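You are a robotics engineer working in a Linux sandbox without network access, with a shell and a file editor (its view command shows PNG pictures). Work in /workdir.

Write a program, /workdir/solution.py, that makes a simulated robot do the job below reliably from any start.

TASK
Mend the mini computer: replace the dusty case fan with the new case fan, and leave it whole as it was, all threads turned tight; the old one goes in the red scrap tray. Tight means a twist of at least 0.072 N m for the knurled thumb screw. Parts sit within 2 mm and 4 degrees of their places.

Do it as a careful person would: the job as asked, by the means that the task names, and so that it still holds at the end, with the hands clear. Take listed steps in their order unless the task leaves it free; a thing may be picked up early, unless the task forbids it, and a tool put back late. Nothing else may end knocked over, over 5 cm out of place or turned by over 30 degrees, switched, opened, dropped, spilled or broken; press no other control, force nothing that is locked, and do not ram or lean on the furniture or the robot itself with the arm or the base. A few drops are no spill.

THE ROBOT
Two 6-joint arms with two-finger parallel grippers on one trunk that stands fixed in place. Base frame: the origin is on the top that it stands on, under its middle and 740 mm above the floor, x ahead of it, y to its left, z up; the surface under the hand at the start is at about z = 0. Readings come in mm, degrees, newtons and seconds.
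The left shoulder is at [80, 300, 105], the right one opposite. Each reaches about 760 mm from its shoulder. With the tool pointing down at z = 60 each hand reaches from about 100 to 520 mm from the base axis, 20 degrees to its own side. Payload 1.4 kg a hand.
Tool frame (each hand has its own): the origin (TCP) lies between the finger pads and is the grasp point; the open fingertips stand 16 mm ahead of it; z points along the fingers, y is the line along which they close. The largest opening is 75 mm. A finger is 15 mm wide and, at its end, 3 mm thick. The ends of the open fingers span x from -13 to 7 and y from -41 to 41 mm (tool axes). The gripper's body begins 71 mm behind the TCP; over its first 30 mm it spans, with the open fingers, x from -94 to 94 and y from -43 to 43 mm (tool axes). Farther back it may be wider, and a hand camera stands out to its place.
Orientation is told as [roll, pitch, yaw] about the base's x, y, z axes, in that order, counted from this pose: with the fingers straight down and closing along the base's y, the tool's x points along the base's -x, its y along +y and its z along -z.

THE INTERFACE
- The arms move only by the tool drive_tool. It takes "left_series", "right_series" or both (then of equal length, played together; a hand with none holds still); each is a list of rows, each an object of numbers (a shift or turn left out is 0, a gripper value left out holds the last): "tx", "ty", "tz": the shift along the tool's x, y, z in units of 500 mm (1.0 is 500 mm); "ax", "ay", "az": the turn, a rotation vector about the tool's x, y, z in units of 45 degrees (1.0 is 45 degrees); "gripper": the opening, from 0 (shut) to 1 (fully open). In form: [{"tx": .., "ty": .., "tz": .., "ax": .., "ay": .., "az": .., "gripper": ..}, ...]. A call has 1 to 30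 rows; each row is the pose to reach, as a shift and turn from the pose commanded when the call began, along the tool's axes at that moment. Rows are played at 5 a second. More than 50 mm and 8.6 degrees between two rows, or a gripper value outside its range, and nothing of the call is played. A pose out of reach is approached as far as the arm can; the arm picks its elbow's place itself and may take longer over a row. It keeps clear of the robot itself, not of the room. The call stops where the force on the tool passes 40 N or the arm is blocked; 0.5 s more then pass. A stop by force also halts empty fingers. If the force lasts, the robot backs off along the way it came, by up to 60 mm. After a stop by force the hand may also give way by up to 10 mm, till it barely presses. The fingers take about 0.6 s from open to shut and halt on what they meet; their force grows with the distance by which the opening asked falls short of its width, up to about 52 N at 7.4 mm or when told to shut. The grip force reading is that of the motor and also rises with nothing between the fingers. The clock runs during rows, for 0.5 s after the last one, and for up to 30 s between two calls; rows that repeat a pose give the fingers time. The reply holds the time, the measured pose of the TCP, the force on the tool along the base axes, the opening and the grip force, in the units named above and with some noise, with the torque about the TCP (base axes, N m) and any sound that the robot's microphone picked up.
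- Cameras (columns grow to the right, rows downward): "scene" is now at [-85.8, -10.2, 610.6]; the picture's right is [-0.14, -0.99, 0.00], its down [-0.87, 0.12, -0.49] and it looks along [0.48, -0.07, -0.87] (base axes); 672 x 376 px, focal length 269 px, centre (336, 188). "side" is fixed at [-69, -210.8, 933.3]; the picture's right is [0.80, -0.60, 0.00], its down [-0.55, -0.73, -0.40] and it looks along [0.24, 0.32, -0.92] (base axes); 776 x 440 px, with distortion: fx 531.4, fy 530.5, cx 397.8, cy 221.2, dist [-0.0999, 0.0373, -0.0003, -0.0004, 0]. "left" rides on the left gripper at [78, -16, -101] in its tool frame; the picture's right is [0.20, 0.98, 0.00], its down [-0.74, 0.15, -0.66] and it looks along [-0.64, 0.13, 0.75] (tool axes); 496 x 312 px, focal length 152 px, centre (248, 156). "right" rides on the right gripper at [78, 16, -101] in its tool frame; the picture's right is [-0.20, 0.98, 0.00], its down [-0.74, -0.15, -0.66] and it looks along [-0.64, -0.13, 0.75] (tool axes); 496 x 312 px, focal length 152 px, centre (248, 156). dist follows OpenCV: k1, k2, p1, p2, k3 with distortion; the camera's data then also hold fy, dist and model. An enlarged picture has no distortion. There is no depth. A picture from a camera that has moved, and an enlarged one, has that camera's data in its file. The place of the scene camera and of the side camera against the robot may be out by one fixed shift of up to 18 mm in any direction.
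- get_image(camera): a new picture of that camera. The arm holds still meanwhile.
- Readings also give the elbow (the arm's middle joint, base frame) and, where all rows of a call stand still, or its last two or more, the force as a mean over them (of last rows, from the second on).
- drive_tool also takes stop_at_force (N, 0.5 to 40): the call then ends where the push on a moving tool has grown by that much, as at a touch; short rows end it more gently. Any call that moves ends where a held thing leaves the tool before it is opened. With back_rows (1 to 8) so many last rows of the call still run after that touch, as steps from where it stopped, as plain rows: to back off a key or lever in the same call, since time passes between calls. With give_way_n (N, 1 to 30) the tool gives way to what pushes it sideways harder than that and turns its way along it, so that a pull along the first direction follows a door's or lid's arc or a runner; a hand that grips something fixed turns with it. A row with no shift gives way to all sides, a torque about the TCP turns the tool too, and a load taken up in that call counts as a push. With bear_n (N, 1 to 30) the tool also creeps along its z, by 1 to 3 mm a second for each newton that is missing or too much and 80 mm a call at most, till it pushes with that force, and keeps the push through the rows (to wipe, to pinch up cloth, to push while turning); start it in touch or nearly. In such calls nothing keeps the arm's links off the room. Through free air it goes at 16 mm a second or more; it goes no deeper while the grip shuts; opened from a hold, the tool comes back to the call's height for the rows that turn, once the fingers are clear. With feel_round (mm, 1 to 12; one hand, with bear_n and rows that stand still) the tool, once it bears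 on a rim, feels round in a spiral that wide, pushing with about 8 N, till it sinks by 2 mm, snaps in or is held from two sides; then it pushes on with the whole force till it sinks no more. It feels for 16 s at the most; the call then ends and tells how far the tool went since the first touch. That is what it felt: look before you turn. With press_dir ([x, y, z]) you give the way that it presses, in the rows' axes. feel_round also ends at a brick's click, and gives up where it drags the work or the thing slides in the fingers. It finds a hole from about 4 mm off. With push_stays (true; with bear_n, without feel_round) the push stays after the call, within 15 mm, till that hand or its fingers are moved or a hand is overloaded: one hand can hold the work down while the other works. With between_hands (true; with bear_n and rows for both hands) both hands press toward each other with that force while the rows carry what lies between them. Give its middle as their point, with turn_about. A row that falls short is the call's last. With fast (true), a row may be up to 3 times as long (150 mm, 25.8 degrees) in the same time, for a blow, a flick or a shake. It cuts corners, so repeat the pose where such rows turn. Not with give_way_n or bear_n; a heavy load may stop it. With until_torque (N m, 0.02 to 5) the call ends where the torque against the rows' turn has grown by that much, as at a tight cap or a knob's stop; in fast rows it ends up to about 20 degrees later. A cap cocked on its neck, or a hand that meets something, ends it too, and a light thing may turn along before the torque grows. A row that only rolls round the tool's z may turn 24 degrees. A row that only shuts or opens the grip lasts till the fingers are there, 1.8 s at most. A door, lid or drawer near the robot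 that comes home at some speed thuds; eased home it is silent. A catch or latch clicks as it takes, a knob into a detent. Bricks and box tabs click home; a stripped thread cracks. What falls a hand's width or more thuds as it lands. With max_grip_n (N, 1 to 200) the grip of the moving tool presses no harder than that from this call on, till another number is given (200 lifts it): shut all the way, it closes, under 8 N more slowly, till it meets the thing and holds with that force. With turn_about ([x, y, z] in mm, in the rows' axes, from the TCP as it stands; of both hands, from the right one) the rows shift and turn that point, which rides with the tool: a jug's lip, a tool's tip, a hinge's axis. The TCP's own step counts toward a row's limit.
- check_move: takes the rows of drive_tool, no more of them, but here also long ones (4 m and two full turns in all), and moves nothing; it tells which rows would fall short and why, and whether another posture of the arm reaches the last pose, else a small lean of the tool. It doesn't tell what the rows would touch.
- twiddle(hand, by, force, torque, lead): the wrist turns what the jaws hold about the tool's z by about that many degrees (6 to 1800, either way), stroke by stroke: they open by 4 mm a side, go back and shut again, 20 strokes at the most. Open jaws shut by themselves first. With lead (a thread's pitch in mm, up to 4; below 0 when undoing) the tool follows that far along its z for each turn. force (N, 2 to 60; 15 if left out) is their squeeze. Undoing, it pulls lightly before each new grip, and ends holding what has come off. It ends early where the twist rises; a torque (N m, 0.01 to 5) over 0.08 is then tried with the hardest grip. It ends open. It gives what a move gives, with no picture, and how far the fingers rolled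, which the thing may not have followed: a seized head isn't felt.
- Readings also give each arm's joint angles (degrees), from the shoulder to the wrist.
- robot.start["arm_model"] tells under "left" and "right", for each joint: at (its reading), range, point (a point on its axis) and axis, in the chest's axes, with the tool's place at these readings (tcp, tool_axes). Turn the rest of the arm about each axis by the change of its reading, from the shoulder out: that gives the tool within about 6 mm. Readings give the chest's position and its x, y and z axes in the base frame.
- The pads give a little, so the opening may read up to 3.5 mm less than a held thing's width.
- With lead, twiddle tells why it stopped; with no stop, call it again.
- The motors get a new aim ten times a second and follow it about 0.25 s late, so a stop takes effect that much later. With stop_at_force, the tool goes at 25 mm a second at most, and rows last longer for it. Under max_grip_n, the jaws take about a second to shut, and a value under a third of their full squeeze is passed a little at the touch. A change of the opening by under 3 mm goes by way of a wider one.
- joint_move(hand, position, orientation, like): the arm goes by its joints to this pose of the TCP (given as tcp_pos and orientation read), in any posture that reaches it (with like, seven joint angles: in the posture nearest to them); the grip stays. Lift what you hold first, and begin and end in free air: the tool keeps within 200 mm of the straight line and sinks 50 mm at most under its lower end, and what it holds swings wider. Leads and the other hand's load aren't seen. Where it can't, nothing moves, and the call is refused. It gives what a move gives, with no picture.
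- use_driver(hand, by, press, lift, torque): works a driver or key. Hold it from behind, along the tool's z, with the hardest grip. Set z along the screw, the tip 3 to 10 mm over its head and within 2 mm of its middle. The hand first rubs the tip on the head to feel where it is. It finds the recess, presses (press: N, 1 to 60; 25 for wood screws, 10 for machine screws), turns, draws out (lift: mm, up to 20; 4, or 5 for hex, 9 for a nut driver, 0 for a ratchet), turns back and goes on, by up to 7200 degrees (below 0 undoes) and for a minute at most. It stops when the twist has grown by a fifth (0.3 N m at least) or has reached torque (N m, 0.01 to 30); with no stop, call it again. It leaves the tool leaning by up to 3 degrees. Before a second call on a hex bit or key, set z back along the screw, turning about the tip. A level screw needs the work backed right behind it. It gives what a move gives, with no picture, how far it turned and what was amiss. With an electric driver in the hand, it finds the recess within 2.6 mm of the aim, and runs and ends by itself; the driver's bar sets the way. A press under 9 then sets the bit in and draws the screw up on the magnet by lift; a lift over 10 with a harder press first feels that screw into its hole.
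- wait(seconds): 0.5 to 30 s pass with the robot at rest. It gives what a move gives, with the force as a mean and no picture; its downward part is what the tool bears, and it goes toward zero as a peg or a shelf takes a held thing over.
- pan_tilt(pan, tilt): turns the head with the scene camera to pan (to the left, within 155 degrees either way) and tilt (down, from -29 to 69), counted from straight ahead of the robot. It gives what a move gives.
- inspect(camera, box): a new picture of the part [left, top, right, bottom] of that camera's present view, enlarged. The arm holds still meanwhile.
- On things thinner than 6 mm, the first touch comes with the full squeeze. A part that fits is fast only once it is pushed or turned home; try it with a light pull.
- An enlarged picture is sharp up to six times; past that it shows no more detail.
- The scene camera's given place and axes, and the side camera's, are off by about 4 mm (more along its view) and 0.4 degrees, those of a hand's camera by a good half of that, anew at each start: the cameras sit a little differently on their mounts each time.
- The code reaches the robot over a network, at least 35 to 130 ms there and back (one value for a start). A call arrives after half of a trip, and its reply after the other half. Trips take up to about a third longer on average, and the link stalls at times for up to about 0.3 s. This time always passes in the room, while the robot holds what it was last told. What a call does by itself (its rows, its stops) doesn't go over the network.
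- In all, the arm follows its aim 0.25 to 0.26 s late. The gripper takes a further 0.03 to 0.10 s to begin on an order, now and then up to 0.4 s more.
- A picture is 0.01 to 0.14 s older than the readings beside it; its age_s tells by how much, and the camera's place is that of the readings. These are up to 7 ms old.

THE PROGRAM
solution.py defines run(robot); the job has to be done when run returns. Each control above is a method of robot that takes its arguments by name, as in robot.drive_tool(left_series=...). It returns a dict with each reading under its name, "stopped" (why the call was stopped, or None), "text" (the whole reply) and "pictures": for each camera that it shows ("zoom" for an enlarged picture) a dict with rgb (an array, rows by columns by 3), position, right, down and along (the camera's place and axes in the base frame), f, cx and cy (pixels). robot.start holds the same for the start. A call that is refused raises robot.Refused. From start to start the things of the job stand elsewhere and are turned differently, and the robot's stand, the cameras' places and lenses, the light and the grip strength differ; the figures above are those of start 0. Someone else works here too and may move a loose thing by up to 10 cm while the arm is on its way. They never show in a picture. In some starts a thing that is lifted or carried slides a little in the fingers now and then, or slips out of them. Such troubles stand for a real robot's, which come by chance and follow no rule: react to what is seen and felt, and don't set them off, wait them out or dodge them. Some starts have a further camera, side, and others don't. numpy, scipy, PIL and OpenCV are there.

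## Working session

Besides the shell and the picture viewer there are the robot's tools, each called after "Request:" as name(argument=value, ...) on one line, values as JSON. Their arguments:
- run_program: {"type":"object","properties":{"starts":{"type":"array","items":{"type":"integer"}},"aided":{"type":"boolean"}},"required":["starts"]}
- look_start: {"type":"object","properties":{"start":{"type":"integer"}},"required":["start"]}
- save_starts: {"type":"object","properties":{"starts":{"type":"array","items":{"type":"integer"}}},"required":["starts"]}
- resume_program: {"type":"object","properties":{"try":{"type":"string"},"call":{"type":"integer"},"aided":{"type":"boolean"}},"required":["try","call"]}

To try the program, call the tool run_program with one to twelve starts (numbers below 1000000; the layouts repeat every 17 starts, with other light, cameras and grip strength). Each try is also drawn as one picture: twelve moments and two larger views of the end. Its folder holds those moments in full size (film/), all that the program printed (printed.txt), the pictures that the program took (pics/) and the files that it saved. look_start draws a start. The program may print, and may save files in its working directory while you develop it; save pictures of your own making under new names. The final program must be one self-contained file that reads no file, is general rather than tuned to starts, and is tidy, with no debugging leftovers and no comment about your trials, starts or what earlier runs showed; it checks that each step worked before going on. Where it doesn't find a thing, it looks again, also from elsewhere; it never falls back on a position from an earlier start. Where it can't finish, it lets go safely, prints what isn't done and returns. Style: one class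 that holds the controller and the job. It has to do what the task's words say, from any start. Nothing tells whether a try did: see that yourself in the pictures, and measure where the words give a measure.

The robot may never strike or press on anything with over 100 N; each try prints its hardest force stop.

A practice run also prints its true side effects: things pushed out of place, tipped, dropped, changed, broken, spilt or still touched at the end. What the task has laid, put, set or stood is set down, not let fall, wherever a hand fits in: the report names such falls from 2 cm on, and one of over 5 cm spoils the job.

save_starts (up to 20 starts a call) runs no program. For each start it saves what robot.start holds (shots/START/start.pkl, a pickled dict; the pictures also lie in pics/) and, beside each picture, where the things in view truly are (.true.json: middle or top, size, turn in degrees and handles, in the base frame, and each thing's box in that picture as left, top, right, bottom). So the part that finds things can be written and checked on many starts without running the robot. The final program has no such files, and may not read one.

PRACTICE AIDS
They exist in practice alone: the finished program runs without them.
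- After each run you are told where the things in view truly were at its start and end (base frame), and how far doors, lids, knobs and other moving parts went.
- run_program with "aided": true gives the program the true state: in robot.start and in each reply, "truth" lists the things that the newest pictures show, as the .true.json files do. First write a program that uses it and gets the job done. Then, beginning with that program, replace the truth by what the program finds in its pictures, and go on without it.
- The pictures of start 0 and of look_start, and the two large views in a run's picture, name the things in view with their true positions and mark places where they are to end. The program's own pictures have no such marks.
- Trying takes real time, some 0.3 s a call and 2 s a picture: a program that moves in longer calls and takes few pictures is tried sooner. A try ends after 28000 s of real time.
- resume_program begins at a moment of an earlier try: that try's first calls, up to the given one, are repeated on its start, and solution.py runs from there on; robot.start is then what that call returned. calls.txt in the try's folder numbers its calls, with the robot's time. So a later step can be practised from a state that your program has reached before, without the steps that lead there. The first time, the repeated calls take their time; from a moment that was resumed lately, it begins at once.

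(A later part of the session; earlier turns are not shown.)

```bash
cd /workdir && cat src/c_vis.py src/d_arm.py
```

```text
# ---------------------------------------------------------------- pictures

def make_view(picture, pose=None):
    """A picture with its camera; `hidden` marks the pixels where something stands in the way."""
    if pose is None:
        pose = frame(picture["position"], axes=squared(np.c_[picture["right"], picture["down"], picture["along"]]))
    rgb = np.asarray(picture["rgb"])
    smooth = cv2.GaussianBlur(16 * np.sqrt(rgb.astype(np.float32) + 8), (0, 0), 0.9)
    return SimpleNamespace(rgb=rgb, smooth=smooth, pose=pose, f=picture["f"],
                           centre=np.array([picture["cx"], picture["cy"]]) - 0.5,
                           hidden=np.zeros(rgb.shape[:2], np.uint8))


def project(view, points):
    local = (np.asarray(points, float) - view.pose[:3, 3]) @ view.pose[:3, :3]
    return view.centre + view.f * local[..., :2] / np.maximum(local[..., 2:], 1.0)


def behind(view, hulls, margin=2):
    """The same view with these convex bodies (lists of corners) marked as standing in the way."""
    hidden = view.hidden.copy()
    for hull in hulls:
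        polygon = cv2.convexHull(np.clip(project(view, hull), -9000, 9000).round().astype(np.int32))
        cv2.fillConvexPoly(hidden, polygon, 1)
        cv2.polylines(hidden, [polygon], True, 1, 2 * margin)
    return SimpleNamespace(**{**vars(view), "hidden": hidden})


def in_sight(view, pixels):
    rows, columns = view.hidden.shape
    u, v = np.rint(pixels[..., 0]).astype(int), np.rint(pixels[..., 1]).astype(int)
    inside = (u > 2) & (u < columns - 3) & (v > 2) & (v < rows - 3)
    return inside & (view.hidden[np.clip(v, 0, rows - 1), np.clip(u, 0, columns - 1)] == 0)


def facing(view, pose, edges):
    eye = apply(inv(pose), view.pose[:3, 3])
    return edges[((eye - edges[:, :3]) * edges[:, 9:]).sum(axis=1) >= 0]


def in_picture(view, pose, edges):
    """Pixels of the edge points, and the unit steps across the edges toward their faces."""
    pixels = project(view, apply(pose, edges[:, :3]))
    along = project(view, apply(pose, edges[:, :3] + 0.1 * edges[:, 3:6])) - pixels
    along /= norm(along, axis=1, keepdims=True) + 1e-9
    return pixels, np.c_[along[:, 1], -along[:, 0]]


def match_edges(view, pose, edges, reach):
    """For each edge point in sight, the best step of the right colour within `reach` pixels across it."""
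    edges = facing(view, pose, edges)
    pixels, across = in_picture(view, pose, edges)
    seen = in_sight(view, pixels)
    edges, pixels, across = edges[seen], pixels[seen], across[seen]
    if not len(edges):
        return edges[:, :3], pixels, across, np.zeros(0)
    offsets = np.arange(-reach - 4, reach + 5.0)
    profile = 0
    for aside in (-1.5, 0, 1.5):
        at = (pixels + aside * across[:, ::-1] * (1, -1))[:, None] + across[:, None] * offsets[:, None]
        colours = cv2.remap(view.smooth, at.astype(np.float32), None, cv2.INTER_LINEAR,
                            borderMode=cv2.BORDER_REPLICATE)
        profile = profile + np.einsum("ijk,ik->ij", colours, edges[:, 6:9]) / 3
    slope = (profile[:, 2:] - profile[:, :-2]) / 2
    before, here, after = slope[:, 2:-4], slope[:, 3:-3], slope[:, 4:-2]
    sharp = here - np.maximum(np.maximum(slope[:, :-6], slope[:, 6:]), 0)    # the slope of a shadow does not count
    offsets = offsets[4:-4]
    merit = np.sqrt(np.clip(sharp, 0, 20)) * (here > before) * (here >= after) * np.exp(-0.7 * (offsets / reach) ** 2)
    best = np.arange(len(edges)), merit.argmax(axis=1)
    bend = np.minimum(before[best] - 2 * here[best] + after[best], -1e-6)
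    found = offsets[best[1]] + np.clip(0.5 * (before[best] - after[best]) / bend, -0.5, 0.5)
    strength = np.clip((sharp[best] - 0.5) / 2, 0, 1) * (merit[best] > 0)
    return edges[:, :3], pixels + across * found[:, None], across, strength


def refine(view, guess, edges, spread, reaches, pose):
    """Fit a model's pose to the picture. `spread` tells how far the guess may be off, per axis."""
    stiffness = 1 / np.square(np.asarray(spread, float))
    for reach in reaches:
        places, pixels, across, strength = match_edges(view, pose, edges, reach)
        for _ in range(3):
            points = apply(pose, places)
            local = (points - view.pose[:3, 3]) @ view.pose[:3, :3]
            depth = np.maximum(local[:, 2:], 1.0)
            pull = view.f / depth * np.c_[across, -(across * local[:, :2] / depth).sum(axis=1)] @ view.pose[:3, :3].T
            slopes = np.c_[pull, np.radians(np.cross(points - pose[:3, 3], pull))]
            misses = ((project(view, points) - pixels) * across).sum(axis=1)
            weights = strength / (1 + (misses / (0.45 * reach)) ** 2) ** 2
            normal = slopes.T @ (slopes * weights[:, None]) + np.diag(stiffness)
            pose = moved(pose, -np.linalg.solve(normal, slopes.T @ (weights * misses) + stiffness * gap(guess, pose)))
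    hits = float((strength * np.exp(-0.5 * misses ** 2)).sum())
    least = (0.25 if spread[0] < 20 else 0.6) * len(facing(view, pose, edges))    # a wide search has to see more
    return SimpleNamespace(pose=pose, edges=edges, hits=hits, doubt=inv(normal), share=hits / max(len(misses), least))


def sweep(view, guess, edges, radius, turns, cell, count):
    """The most promising poses among shifts and turns of the guess within its own plane."""
    edges = edges[::max(1, len(edges) // 110)]
    shifts = int(radius / cell) + 1
    margin = int(norm(edges[:, :2], axis=1).max() / cell) + 3
    x, y = cell * (np.indices((2 * (shifts + margin) + 1,) * 2) - shifts - margin)
    scale = view.f / norm(guess[:3, 3] - view.pose[:3, 3])
    blurred = cv2.GaussianBlur(view.smooth, (0, 0), max(0.3, 0.35 * cell * scale))
    blurred -= cv2.GaussianBlur(view.smooth, (0, 0), max(2.5, 2 * cell * scale))
    plans = {}
    for z, *tint in np.unique(edges[:, [2, 6, 7, 8]], axis=0):
        pixels = project(view, apply(guess, np.dstack([x, y, np.full(x.shape, z)])))
        plan = cv2.remap(blurred, pixels.astype(np.float32), None, cv2.INTER_LINEAR) @ np.float32(tint)
        plans[(z, *tint)] = np.where(in_sight(view, pixels), plan, np.float32("nan"))
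    size = 2 * shifts + 1
    scores = np.zeros((len(turns), size, size), np.float32)
    for score, turn in zip(scores, turns):
        for row in facing(view, guess @ frame(yaw=turn), edges):
            inward = np.array([-row[4], row[3], 0]) * cell
            (a, b, _), (c, d, _) = np.rint(apply(frame(yaw=turn), row[:3] + [inward, -inward]) / cell).astype(int) + margin
            plan = plans[tuple(row[[2, 6, 7, 8]])]
            score += np.nan_to_num(np.clip(plan[a:a + size, b:b + size] - plan[c:c + size, d:d + size], -4, 12))
    poses = []
    for _ in range(count):
        k, i, j = np.unravel_index(scores.argmax(), scores.shape)
        poses.append(guess @ frame((cell * (i - shifts), cell * (j - shifts), 0), turns[k]))
        scores[max(0, k - 2):k + 3, max(0, i - 2):i + 3, max(0, j - 2):j + 3] = -np.inf
    return poses


def find(view, item, guess, radius, turn, height, tilt):
    """The best fit of a thing about a guess that may be off by this much sideways, in yaw, in height and in tilt."""
    cell = float(np.clip(radius / 8, 1.5, 3.0))
    turn = min(turn, item.symmetry / 2)
    turns = np.linspace(-turn, turn, 2 * int(np.radians(turn) * item.size.max() / (4 * cell)) + 3)
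    spread = (radius, radius, height, tilt, tilt, turn + 0.1)
    wide = int(np.clip((cell + height / 2) * view.f / norm(guess[:3, 3] - view.pose[:3, 3]) + 2, 4, 16))
    fits = []
    for edges in item.looks:
        starts = [guess]
        for z in (0, -1.5 * height, 1.5 * height):
            starts += sweep(view, raised(guess, z), edges, radius, turns, cell, 2 if radius < 10 else 4)
        roughs = sorted((refine(view, guess, edges, spread, reaches, start) for start in starts
                         for reaches in ((wide, (wide + 3) // 2, 3, 2), (4, 3, 2))), key=lambda fit: -fit.hits)
        poses = [fit.pose for fit in roughs]
        poses = [pose for k, pose in enumerate(poses) if all(norm(gap(pose, better)) > 1 for better in poses[:k])]
        for pose in poses[:3] + [refine(view, guess, edges, spread, (2,), guess).pose]:
            fits.append(refine(view, guess, np.vstack([edges] + item.details), spread, (3, 2, 2), pose))
    return max(fits, key=lambda fit: fit.hits)


# ---------------------------------------------------------------- the arms

JOINTS = [0, 1, 3, 4, 5, 6]    # the readings list one joint that these arms lack
FRICTION = np.array([0.06, 0.2, 0.11, 0.3, 0.44, 0.47])    # how far each motor stays behind its aim
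PLAY = np.array([0.14, 0.06, 0.02, 0.06, 0.08, 0.05])      # how far each link stays behind its motor
BEND = 3                       # the joint that bends the wrist down
WRIST = (-44, 0, -131)         # the last joint in the tool frame
HOVER, ALOFT = 106.0, 185.0    # heights of the TCP: just over the computer, and over all that stands about


def read_pose(readings, side):
    roll, pitch, yaw = readings[side + "_orientation"]
    axes = rotation((0, 0, yaw)) @ rotation((0, pitch, 0)) @ rotation((roll, 0, 0))
    return frame(readings[side + "_tcp_pos"], axes=axes) @ DOWN


def read_joints(readings, side):
    return np.array(readings[side + "_joint angles"], float)[JOINTS]


def make_arm(start, side):
    model = start["arm_model"][side]
    zero, limits, points, axes = (np.array(model[key], float)[JOINTS] for key in ("at", "range", "point", "axis"))
    chest = frame(start["chest position"], axes=squared(np.transpose(start["chest axes"])))
    return SimpleNamespace(side=side, outward=1 if side == "left" else -1, zero=zero, limits=limits, points=points,
                           axes=axes / norm(axes, axis=1, keepdims=True), chest=chest, base=apply(chest, points[0]),
                           tool=frame(model["tcp"], axes=squared(np.transpose(model["tool_axes"]))),
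                           aim=read_pose(start, side), links=read_joints(start, side), lead=np.zeros(6),
                           mount=inv(read_pose(start, side)) @ make_view(start["pictures"][side]).pose,
                           due=None, held=None, in_hand=None)


def chain(arm, joints):
    """The tool's pose at these joint angles, and how one degree of each joint shifts and turns it."""
    pose, points, axes = arm.chest, [], []
    for point, axis, angle in zip(arm.points, arm.axes, joints - arm.zero):
        points.append(apply(pose, point))
        axes.append(pose[:3, :3] @ axis)
        turn = rotation(axis * angle)
        pose = pose @ frame(point - turn @ point, axes=turn)
    pose = pose @ arm.tool
    return pose, np.c_[np.radians(np.cross(axes, pose[:3, 3] - points)), axes].T


def solve(arm, goal, joints, most=np.inf):
    """The joint angles, near the given ones, for the goal. Past the `most` that the wrist bends, the hand leans."""
    weights = np.diag([1, 1, 1, 0.01, 0.01, 0.01])
    for _ in range(25):
        pose, slopes = chain(arm, joints)
        give = inv(slopes.T @ weights @ slopes + 1e-5 * np.eye(6))
        change = give @ slopes.T @ weights @ gap(pose, goal)
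        change -= give[BEND] / give[BEND, BEND] * max(joints[BEND] + change[BEND] - most, 0)
        joints = joints + change / max(1.0, abs(change).max() / 25)
        if abs(change).max() < 0.05:
            break
    return joints


def bearing(arm, point):
    """Distance and direction of a point from the arm's base."""
    x, y = point[:2] - arm.base[:2]
    return np.hypot(x, y), np.degrees(np.arctan2(y, x))


def around(arm, reach, direction, z, roll=0.0):
    """A hand pose told from the arm's base."""
    return hand_pose(apply(frame((*arm.base[:2], z), direction), (reach, 0, 0)), direction + roll)


def aloft(arm, direction, roll=0.0):
    """A hand pose above all that stands on the table; the angles count toward the arm's own side."""
    return around(arm, 235, direction * arm.outward, ALOFT, roll * arm.outward)


def strain(arm, pose):
    """Near 0 where the arm works at ease, past 1 toward the ends of its range and close to the trunk."""
    reach, direction = bearing(arm, apply(pose, WRIST))
    roll = wrapped(yaw_of(pose) - direction)
    return sum(part ** 6 for part in ((reach - 320) / 120, roll / 100, direction / 115, 125 / norm(pose[:2, 3])))


def straight(start, goal, step, turn=6.0):
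    way = gap(start, goal)
    count = int(max(norm(way[:3]) / step, norm(way[3:]) / turn)) + 1
    return [moved(start, way * (k + 1) / count) for k in range(count)]


def filled(poses, step, turn):
    """The way through these poses, from the first on, in steps no longer than these."""
    return [pose for start, goal in zip(poses, poses[1:]) for pose in straight(start, goal, step, turn)]


def across_table(arm, start, goal):
    """The hand's track on the table: straight, but it keeps off the arm's own base and turns as the wrist can."""
    (near, first), (far, last) = bearing(arm, start[:3, 3]), bearing(arm, goal[:3, 3])
    rolls = wrapped(yaw_of(start) - first), wrapped(yaw_of(goal) - last)
    count = int(max(norm(gap(start, goal)[:3]) / 18, abs(last - first) / 5, abs(rolls[1] - rolls[0]) / 6)) + 2
    line = np.array([bearing(arm, point) for point in np.linspace(start[:3, 3], goal[:3, 3], count)])
    reaches = np.maximum(line[:, 0], np.minimum(np.linspace(near, far, count), 230))
    track = [around(arm, reach, direction, 0, roll)
             for reach, direction, roll in zip(reaches, np.linspace(first, last, count), np.linspace(*rolls, count))]
    leans = [gap(np.eye(4), inv(track[k]) @ at_height(pose, 0)) for k, pose in ((0, start), (-1, goal))]
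    return [upright @ moved(np.eye(4), lean) for upright, lean in zip(track, np.linspace(*leans, count))]


def rows_for(start, aims):
    rows, turn = [], np.zeros(3)
    for aim in aims:
        step = gap(np.eye(4), inv(start) @ aim)
        turn = step[3:] * (1 - 360 / norm(step[3:]) if norm(step[3:] - turn) > 180 else 1)
        rows.append(dict(zip(("tx", "ty", "tz", "ax", "ay", "az"), np.r_[step[:3] / 500, turn / 45].tolist())))
    return rows
```

```bash
cd /workdir && sed -n 1,420p src/e_job.py
```

```text
# ---------------------------------------------------------------- the job

FAIR, SURE = 0.6, 0.8          # shares of a model's edges found in the picture
CELL = 4.0                     # size of a square of the table's map
TABLE = np.dstack([*np.mgrid[-120:600:CELL, -680:680:CELL], np.zeros((180, 340))])
LEVEL = [frame((0, 0, z)) for z in (0, 26, 52)]    # the ways in which a thing may lie
ASLANT = [frame((0, 0, 35), axes=rotation(turn)) for turn in ((28, 0, 0), (-28, 0, 0), (0, 28, 0), (0, -28, 0))]
SLOTS = {"left": slice(0, 6), "right": slice(6, 12), "scene": slice(12, 18), "case": slice(18, 21)}


def lookup(heights, points):
    i, j = np.rint((points[:, :2] - TABLE[0, 0, :2]) / CELL).astype(int).T
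    return heights[np.clip(i, 0, TABLE.shape[0] - 1), np.clip(j, 0, TABLE.shape[1] - 1)]


def under(item, margin, pose=None):
    """The squares of the map that a thing covers."""
    local = apply(inv(levelled(item.pose if pose is None else pose, 0)), TABLE)
    return (abs(local) < item.size / 2 + margin)[..., :2].all(axis=2)


class FanSwap:
    """Steers the arms by sight and does the job. A step that fails raises RuntimeError."""

    def __init__(self, robot):
        self.robot = robot
        self.now = dict(robot.start)
        self.arms = {side: make_arm(robot.start, side) for side in ("left", "right")}
        self.lenses = {name: make_view(robot.start["pictures"][name]) for name in ("left", "right", "scene")}
        self.case, self.lid, self.screw, self.tray = make_case(), make_lid(), make_screw(), make_tray()
        self.bridge, self.duct, self.old_fan, self.new_fan = make_bridge(), make_duct(), make_old_fan(), make_new_fan()
        self.top = self.lid        # what shows where the computer is: its lid or its open case
        self.heights = self.tops = TABLE[..., 2]    # maps of the table, with the case hollow and with it full
        self.tried = []            # the holds tried in this step
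        # A Kalman filter over the arms' joint errors, the scene camera's error and the case's x, y and yaw.
        self.state = np.zeros(21)
        self.doubt = np.diag(np.square([1.8, 1.5, 1.5, 2, 2.5, 2.5] * 2 + [10, 10, 10, 0.4, 0.4, 0.4, 999, 999, 999.0]))

    # ------------------------------------------------------------ moving

    def tool(self, arm):
        """Where the hand truly is, as far as known."""
        return chain(arm, arm.links + self.state[SLOTS[arm.side]])[0]

    def opening(self, arm):
        return self.now[arm.side + "_opening"]

    def push(self, arm):
        return self.now[arm.side + "_force"][2]

    def aims_for(self, arm, poses):
        """What to command for these true poses, each joint led by its friction and play; and the last joints and lead."""
        errors, slack = self.state[SLOTS[arm.side]], FRICTION + PLAY
        joints, lead, aims = arm.links, arm.lead, []
        for pose in poses:
            wanted = solve(arm, pose, joints + errors, arm.limits[BEND, 1] - 3 + errors[BEND]) - errors
            joints, lead = wanted, np.clip(lead + 4 * (wanted - joints), -slack, slack)
            aims.append(chain(arm, joints + lead)[0])
        return aims, joints, lead

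    def play(self, arm, rows, **options):
        self.now.update(self.robot.drive_tool(**{arm.side + "_series": rows}, **options))
        motors = solve(arm, read_pose(self.now, arm.side), read_joints(self.now, arm.side))
        arm.links = np.clip(arm.links, motors - PLAY, motors + PLAY)

    def drive(self, arm, poses, settle=4, **options):
        """Take the hand through the poses; tells why it was stopped, if it was."""
        aims, arm.due, arm.lead = self.aims_for(arm, poses)
        aims = filled([arm.aim] + aims, 48, 8.4) + aims[-1:] * settle
        for first in range(0, len(aims), 30):
            self.play(arm, rows_for(arm.aim, aims[first:first + 30]), **options)
            arm.aim = aims[first:first + 30][-1]
            if self.now["stopped"] or "out of reach" in self.now["text"]:
                arm.aim, arm.lead = read_pose(self.now, arm.side), np.zeros(6)
                return self.now["stopped"] or "out of reach"
        return None

    def fly(self, arm, poses, heed=0.4):
        """Move through free air; part of what the hand misses is taken into account from now on."""
        stopped = self.drive(arm, poses)
        miss = gap(chain(arm, arm.due)[0], chain(arm, arm.links)[0])
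        if not stopped:
            arm.aim = moved(arm.aim, miss if norm(miss) > 6 else miss * heed)
        if stopped or norm(miss) > 20:
            raise RuntimeError(f"the {arm.side} arm did not arrive: {stopped or 'it fell short'}")

    def glide(self, arm, goal):
        self.fly(arm, straight(self.tool(arm), goal, 12))

    def feel(self, arm, goal):
        """Move up or down in short, slow stages; tells whether something held the hand back."""
        poses = straight(self.tool(arm), goal, 2)
        for first in range(0, len(poses), 3):
            stage, lag = poses[first:first + 3], 3.2 if first else 5
            stopped = self.drive(arm, stage, 1, stop_at_force=22)
            if stopped or abs(self.push(arm)) > 9 or self.tool(arm)[2, 3] > max(stage[-1][2, 3], goal[2, 3]) + lag:
                return True
        return False

    def nudge(self, arm, shift):
        """Shift the command a little, with each joint's lead left as it is: the steadiest way to creep on."""
        rows, arm.aim = rows_for(arm.aim, [frame(shift) @ arm.aim] * 2), frame(shift) @ arm.aim
        self.play(arm, rows)

    def way(self, arm, start, goal, item=None, in_hand=None):
        """The hand's way to the goal or to above it. A carried item keeps low, just clear of what is under it."""
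        poses, points = across_table(arm, start, goal), np.vstack(finger_hulls(60))
        lowest, end = max(start[2, 3], goal[2, 3], HOVER), [at_height(goal, max(goal[2, 3], HOVER))]
        if item:
            points = np.vstack([points, apply(in_hand, footprint(item))])
            lowest, end = 40 + inv(in_hand)[2, 3], []
        levels = np.array([(lookup(self.tops, apply(pose, points)) + 12 - apply(pose, points)[:, 2]).max()
                           for pose in poses])
        rows_apart = abs(np.arange(len(poses))[:, None] - np.arange(len(poses)))
        levels = (levels - 12 * np.maximum(rows_apart - 2, 0)).max(axis=1)
        return [at_height(pose, max(level, lowest)) for pose, level in zip(poses, levels)] + end

    def travel(self, arm, goal):
        way = self.way(arm, self.tool(arm), goal, arm.held, arm.in_hand)
        self.fly(arm, filled([self.tool(arm), way[0]] + way, 24, 7.5))

    def can_move(self, arm, poses):
        poses = self.way(arm, self.tool(arm), poses[0])[::8] + poses
        aims, joints, _ = self.aims_for(arm, poses[:29] + poses[-1:])
        if norm(gap(chain(arm, joints + self.state[SLOTS[arm.side]])[0], poses[-1])) > 2:
            return False
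        return "fall short" not in self.robot.check_move(**{arm.side + "_series": rows_for(arm.aim, aims)})["text"]

    def rest(self, arm):
        """Swing the arm out to its side, out of the scene camera's view of the table."""
        goal = around(arm, 330, 92 * arm.outward, ALOFT)
        if norm(gap(self.tool(arm), goal)) > 30:
            self.travel(arm, goal)

    def open_to(self, arm, opening):
        self.play(arm, [{"gripper": min(opening / 75, 1.0)}] * 2)

    def pinch(self, arm, item, force):
        self.play(arm, [{"gripper": 0.0}] * 2, max_grip_n=force)
        return self.grips(arm, item)

    def grips(self, arm, item):
        return abs(self.opening(arm) - item.width) < 3.5

    # ------------------------------------------------------------ seeing

    def view(self, camera, points=None):
        """A new picture, enlarged about the points; `slopes` tell how the filter's errors move its `pivot`."""
        lens, arm, errors = self.lenses[camera], self.arms.get(camera), self.state[SLOTS[camera]]
        if arm:
            pivot, slopes = chain(arm, arm.links + errors)
            pose, hulls = pivot @ arm.mount, [apply(pivot, hull) for hull in finger_hulls(self.opening(arm))]
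        else:
            pose = pivot = moved(lens.pose, errors)
            slopes, hulls = np.eye(6), []
        size = np.array(lens.hidden.shape[::-1], float)
        low, high = np.zeros(2), size
        if points is not None:
            pixels = np.clip(project(SimpleNamespace(**{**vars(lens), "pose": pose}), points), 0, size)
            low, high = pixels.min(axis=0), pixels.max(axis=0)
        half = size / 2 * np.clip(((high - low) / size).max(), 1 / 6, 1)
        middle = np.clip((low + high) / 2, half, size - half)
        picture = self.robot.inspect(camera=camera, box=np.r_[middle - half, middle + half].tolist())["pictures"]["zoom"]
        view = behind(make_view(picture, pose), hulls)
        view.camera, view.pivot, view.slopes = camera, pivot[:3, 3], slopes
        return view

    def learn(self, view, fit):
        """Feed a sight of the computer to the filter, and correct the view and the fit by what it has learnt."""
        own, (x, y, yaw) = SLOTS[view.camera], self.state[SLOTS["case"]]
        miss = gap(fit.pose, frame((x, y, 0), yaw) @ self.top.seat)
        slopes = np.zeros((6, len(self.state)))
        slopes[:, own] = view.slopes
        slopes[:3] += np.radians(np.cross(slopes[3:].T, fit.pose[:3, 3] - view.pivot)).T
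        slopes[[0, 1, 5], SLOTS["case"]] = -np.eye(3)
        noise = fit.doubt + np.diag(np.square([0.6, 0.6, 0.6, 0.3, 0.3, 0.2])) * (1 + min(norm(miss) / 12, 2) ** 2)
        self.loosen(view.camera, 0.03 if view.camera in self.arms else 0)
        for slid in (0.05, 3, 100):
            doubt = self.doubt + np.diag([0] * 18 + [slid ** 2] * 3)
            spread = slopes @ doubt @ slopes.T + noise
            if miss @ np.linalg.solve(spread, miss) < 40:
                gain = doubt @ slopes.T @ inv(spread)
                self.state, self.doubt = self.state + gain @ miss, doubt - gain @ spread @ gain.T
                step = view.slopes @ (gain @ miss)[own]
                view.pose, fit.pose = moved(view.pose, step, view.pivot), moved(fit.pose, step, view.pivot)
                return
        self.loosen(view.camera, 0.3)

    def loosen(self, slot, amount):
        """Tell the filter that these values may have changed by about so much."""
        self.doubt[SLOTS[slot], SLOTS[slot]] += amount ** 2 * np.eye(len(self.state[SLOTS[slot]]))

    def clear_sight(self, camera, item, pose, margin):
        """A view of a thing at this pose, with what stands in its way marked."""
        arm, view = self.arms.get(camera), self.view(camera, hull_of(item, pose, margin))
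        if arm and arm.held and arm.held is not item:
            view = behind(view, [hull_of(arm.held, self.tool(arm) @ arm.in_hand)])
        if item is not self.case and item is not self.lid:
            view = behind(view, walls_between(self.case, view.pose[:3, 3], pose[:3, 3]))
        return view

    def sight(self, camera, item, leeways):
        """Fit a thing near where it was last seen, with growing leeway; gives the view, or None if it isn't there."""
        guess, sights = levelled(item.pose, item.pose[2, 3]) if item is self.top else item.pose, []
        for leeway in leeways:
            view = self.clear_sight(camera, item, guess, 6 + 6 * leeway)
            sights.append((find(view, item, guess, *leeway * np.array([6, 2, 2.5, 1.2])), view))
            if sights[-1][0].share > SURE:
                break
        fit, view = max(sights, key=lambda sight: sight[0].share)
        if fit.share < FAIR:
            return None
        if item is self.top:
            self.learn(view, fit)
            self.case.pose = fit.pose @ inv(item.seat)
        item.pose = fit.pose
        return view

    def look(self, camera, item, leeways=(1, 3)):
        view = self.sight(camera, item, leeways)
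        if not view:
            raise RuntimeError(f"the {item.name} is not where it was")
        return view

    def outlooks(self):
        """Wide views of the table: the scene camera's first, then the hands' from several places."""
        yield self.view("scene")
        for arm in self.arms.values():
            for direction in (30, -20, -60):
                self.travel(arm, aloft(arm, direction))
                yield self.view(arm.side)
            self.rest(arm)

    def candidates(self, outlook, item):
        """Fits of a thing in one patch of the table after another, outward from where it was; each with its view."""
        rivals = [other for other in (self.case, self.old_fan, self.new_fan)
                  if other is not item and other.size[0] == item.size[0]]
        middle, lies = ((250, 0), LEVEL) if item.pose is None else (item.pose[:2, 3], LEVEL + ASLANT)
        for shift in sorted(np.mgrid[-200:201:200, -400:401:200].reshape(2, -1).T, key=norm):
            patch = frame((*(middle + shift), 0))
            if in_sight(outlook, project(outlook, apply(patch, corners_of(-60, 60, -60, 60, 0, 0)))).any():
                view = self.view(outlook.camera, hull_of(item, patch, 130))
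                rough = max((find(view, item, patch @ lie, 110, 180, 6, 6) for lie in lies), key=lambda fit: fit.share)
                view = self.clear_sight(outlook.camera, item, rough.pose, 25)
                fit, *others = [find(view, each, rough.pose, 20, 10, 12, 10) for each in [item] + rivals]
                if -25 < fit.pose[2, 3] < 85 and all(fit.share > other.share for other in others):
                    yield fit, view

    def search(self, item):
        for outlook in self.outlooks():
            best = 0.7
            for fit, view in self.candidates(outlook, item):
                if fit.share > best:
                    best, item.pose = fit.share, self.oriented(view, fit.pose) if item is self.lid else fit.pose
                if best > SURE:
                    break
            if best > 0.7:
                return self.clear_view()
        raise RuntimeError(f"the {item.name} cannot be found")

    def locate(self, item):
        """Find a thing with the scene camera, wherever it has got to."""
        if item.pose is None or not self.sight("scene", item, (1.5, 4)):
            self.search(item)
            if item is self.top:
                self.state[SLOTS["case"]] = *item.pose[:2, 3], yaw_of(item.pose)
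                self.loosen("case", 100)
                self.look("scene", item)

    def oriented(self, view, lid_pose):
        """The lid's outline is square: the thumb screw tells which corner is which."""
        turned = [lid_pose @ frame(yaw=yaw) for yaw in (0, 90, 180, 270)]
        heads = [apply(pose @ inv(self.lid.seat) @ self.screw.seat, footprint(self.screw, 0) + (0, 0, 14)) for pose in turned]
        pixels = project(view, heads).astype(np.float32)
        return turned[cv2.remap(view.smooth, pixels, None, cv2.INTER_LINEAR).std(axis=(1, 2)).argmax()]

    def clear_view(self):
        for arm in self.arms.values():
            self.rest(arm)

    def covered(self):
        return norm(gap(self.case.pose, self.lid.pose)[:2]) < 140

    def survey(self):
        self.clear_view()
        self.locate(self.lid)
        if not self.covered():
            self.locate(self.case)
        self.locate(self.tray)

    def map_table(self, item=None):
        """How high things may stand on the table, the item left out: what shows against the bare mat is free."""
        view = self.view("scene")
        colours = np.log(view.smooth)
        pixels = project(view, TABLE[45:120:5, 60:-60:5])
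        samples = np.array([colours[int(v), int(u)] for u, v in pixels[in_sight(view, pixels)]])
        colours -= samples[(norm(samples[:, None] - samples, axis=2) < 0.05).sum(axis=1).argmax()]
        shade = colours.mean(axis=2)
        bare = (norm(colours - shade[..., None], axis=2) < 0.045) & (abs(shade) < 0.25)
        if item:
            bare |= behind(view, [hull_of(item, item.pose, 6)]).hidden > behind(view, [hull_of(self.case, self.case.pose)]).hidden
        view.hidden = cv2.morphologyEx(np.uint8(~bare), cv2.MORPH_CLOSE, np.ones((3, 3)))
        covered = [~in_sight(view, project(view, TABLE + (0, 0, z))) for z in range(0, 140, 10)]
        heights = 10.0 * np.logical_and.accumulate(covered).sum(axis=0)
        beyond = TABLE[..., 0] - self.case.pose[0, 3] - 80
        backdrop = cv2.blur(np.float32((heights > 100) & (beyond > 0)), (15, 15)) > 0.6
        backdrop = (cv2.dilate(np.uint8(backdrop), np.ones((13, 13))) > 0) & (beyond > 0)
        heights[backdrop] = 1.6 * beyond[backdrop]    # the leaflet behind the computer leans back
        heights[under(self.case, 45) & (heights > 60)] = 60
        for box, floor in ((self.case, 15), (self.tray, 4)):
            heights[under(box, 7)] = box.size[2]
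            heights[under(box, -9)] = floor
        heights[under(self.duct, -8, self.case.pose @ self.duct.seat)] = 27    # the heat sink
        self.heights = heights
        self.tops = np.where(under(self.case, 0), self.case.size[2], heights)

    # ------------------------------------------------------------ getting ready

    def wake(self, arm):
        """Lift the hand clear, and find from its own fingers how its camera truly sits."""
        self.glide(arm, at_height(self.tool(arm), ALOFT))
        self.open_to(arm, 75)
        edges, brightest = finger_edges(self.opening(arm)), 0
        for direction, roll in ((-20, 0), (-45, -40), (-45, -70), (0, 40), (40, 0), (70, 40)):
            self.travel(arm, aloft(arm, direction, roll))
            view = self.view(arm.side, apply(self.tool(arm), corners_of(-35, 12, -58, 58, -25, 20)))
            view.smooth = brightest = np.maximum(brightest, view.smooth)
            view.pose, view.hidden = arm.mount, 0 * view.hidden
            fit = max((refine(view, np.eye(4), edges, (3, 3, 3, 0.01, 0.01, 0.01), (14, 10, 7, 5, 3, 2, 2), frame((x, y, 0)))
                       for x in (-3, 0, 3) for y in (-3, 0, 3)), key=lambda fit: fit.hits)
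            if fit.share > SURE:
                break
        if fit.share < FAIR:
            raise RuntimeError(f"the {arm.side} camera does not show its fingers")
        arm.mount = inv(fit.pose) @ arm.mount
        self.rest(arm)

    def calibrate(self, arm):
        """Look at the computer from several sides, so that the filter learns the arm's errors."""
        reach, direction = bearing(arm, self.case.pose[:3, 3])
        reach = min(reach - 20, 350)
        for back, z, roll, leeway in ((20, 130, 0, 5), (0, 115, -75, 2), (0, 115, 75, 2), (80, 150, 0, 2)):
            self.travel(arm, around(arm, reach - back, direction + roll / 15, z, roll))
            self.look(arm.side, self.top, (leeway, 7))
        self.rest(arm)

    # ------------------------------------------------------------ choosing grasps and places

    def crowding(self, item, hand):
        """How badly the open fingers, and far less the gripper above them, would meet other things."""
        depths = []
        for hull in finger_hulls(item.width + 12):
            points = apply(hand, np.linspace(hull[:4], hull[4:], 12).reshape(-1, 3))
            depths.append(np.clip(lookup(self.heights, points) - np.maximum(points[:, 2], 5), 0, 20).max())
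        return 0.15 * depths[0] + 0.7 * max(depths[1:])

    def holds(self, item):
        """The ways in which a hand can take the item, with their cost; those already tried cost more."""
        for arm in self.arms.values():
            for grip in item.grips:
                hand = item.pose @ grip
                cost = strain(arm, hand) + self.crowding(item, hand) + tilt_of(grip) / 5
                cost += 3 * sum(arm is one and grip is other for one, other in self.tried)
                if cost < 35 and self.can_move(arm, [raised(hand, -6)]):
                    yield cost, arm, grip

    def plan(self, item, holds, goals):
        """The arm, grip and goal with which the item is moved most easily."""
        options = [(cost + strain(arm, goal @ grip) + norm(gap(item.pose, goal)) / 300, arm, grip, goal)
                   for cost, arm, grip in holds for goal in goals]
        least, best = 45, None
        for cost, arm, grip, goal in sorted(options, key=lambda option: option[0]):
            if cost < least and cost + self.crowding(item, goal @ grip) < least:
                way = self.way(arm, item.pose @ grip, goal @ grip, item, inv(grip))
                cost += self.crowding(item, goal @ grip) + max(pose[2, 3] - HOVER for pose in way + [at_height(goal, HOVER)]) / 20
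                if cost < least and self.can_move(arm, way[::2] + [raised(goal @ grip, -12)]):
                    least, best = cost - 0.1, (arm, grip, goal)
        if not best:
            raise RuntimeError(f"no hand can take the {item.name} to its place")
        return best

    def free_places(self, item):
        """Poses on the bare table with room all round."""
        places = []
        for yaw in (0, 90):
            room = (abs(rotation((0, 0, yaw)) @ item.size)[:2] + (36 if item is self.lid else 50)) / CELL
            taken = cv2.dilate(self.heights, np.ones(room.astype(int) | 1), borderValue=1)
            for point in TABLE[::4, ::4][taken[::4, ::4] == 0]:
                places += [frame(point, yaw), frame(point, yaw + 180)]
        return places

    # ------------------------------------------------------------ handling the parts

    def see_held(self, arm):
        """Measure how the thing lies in the fingers now; gives how far it has swung between them."""
        item, before = arm.held, arm.in_hand
        item.pose = self.tool(arm) @ before
        if not self.grips(arm, item):
            raise RuntimeError(f"the {item.name} has slipped out of the fingers")
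        self.look(arm.side, item, (1, 3, 8))
        arm.in_hand = inv(self.tool(arm)) @ item.pose
        return abs(gap(before, arm.in_hand)[4])

    def pick(self, arm, item, grip):
        """Line the hand up by sight, grip the thing and draw it gently off its pins."""
        self.tried.append((arm, grip))
        self.open_to(arm, item.width + 11)
        self.travel(arm, item.pose @ grip)
        self.look(arm.side, item, (2, 5))
        for _ in range(5):
            self.glide(arm, item.pose @ raised(grip, 14))
            self.look(arm.side, item)
            if norm(gap(self.tool(arm), item.pose @ raised(grip, 14)) * (1, 1, 1, 0.5, 0.5, 1)) < 2:
                break
        self.feel(arm, item.pose @ grip)
        if norm(gap(self.tool(arm), item.pose @ grip)) > 4.5 or not self.pinch(arm, item, 25):
            raise RuntimeError(f"the fingers did not get the {item.name}")
        arm.held, arm.in_hand, taken_at = item, inv(self.tool(arm)) @ item.pose, self.tool(arm)
        self.loosen("case", 2)
        top, self.top = self.top, self.case
```

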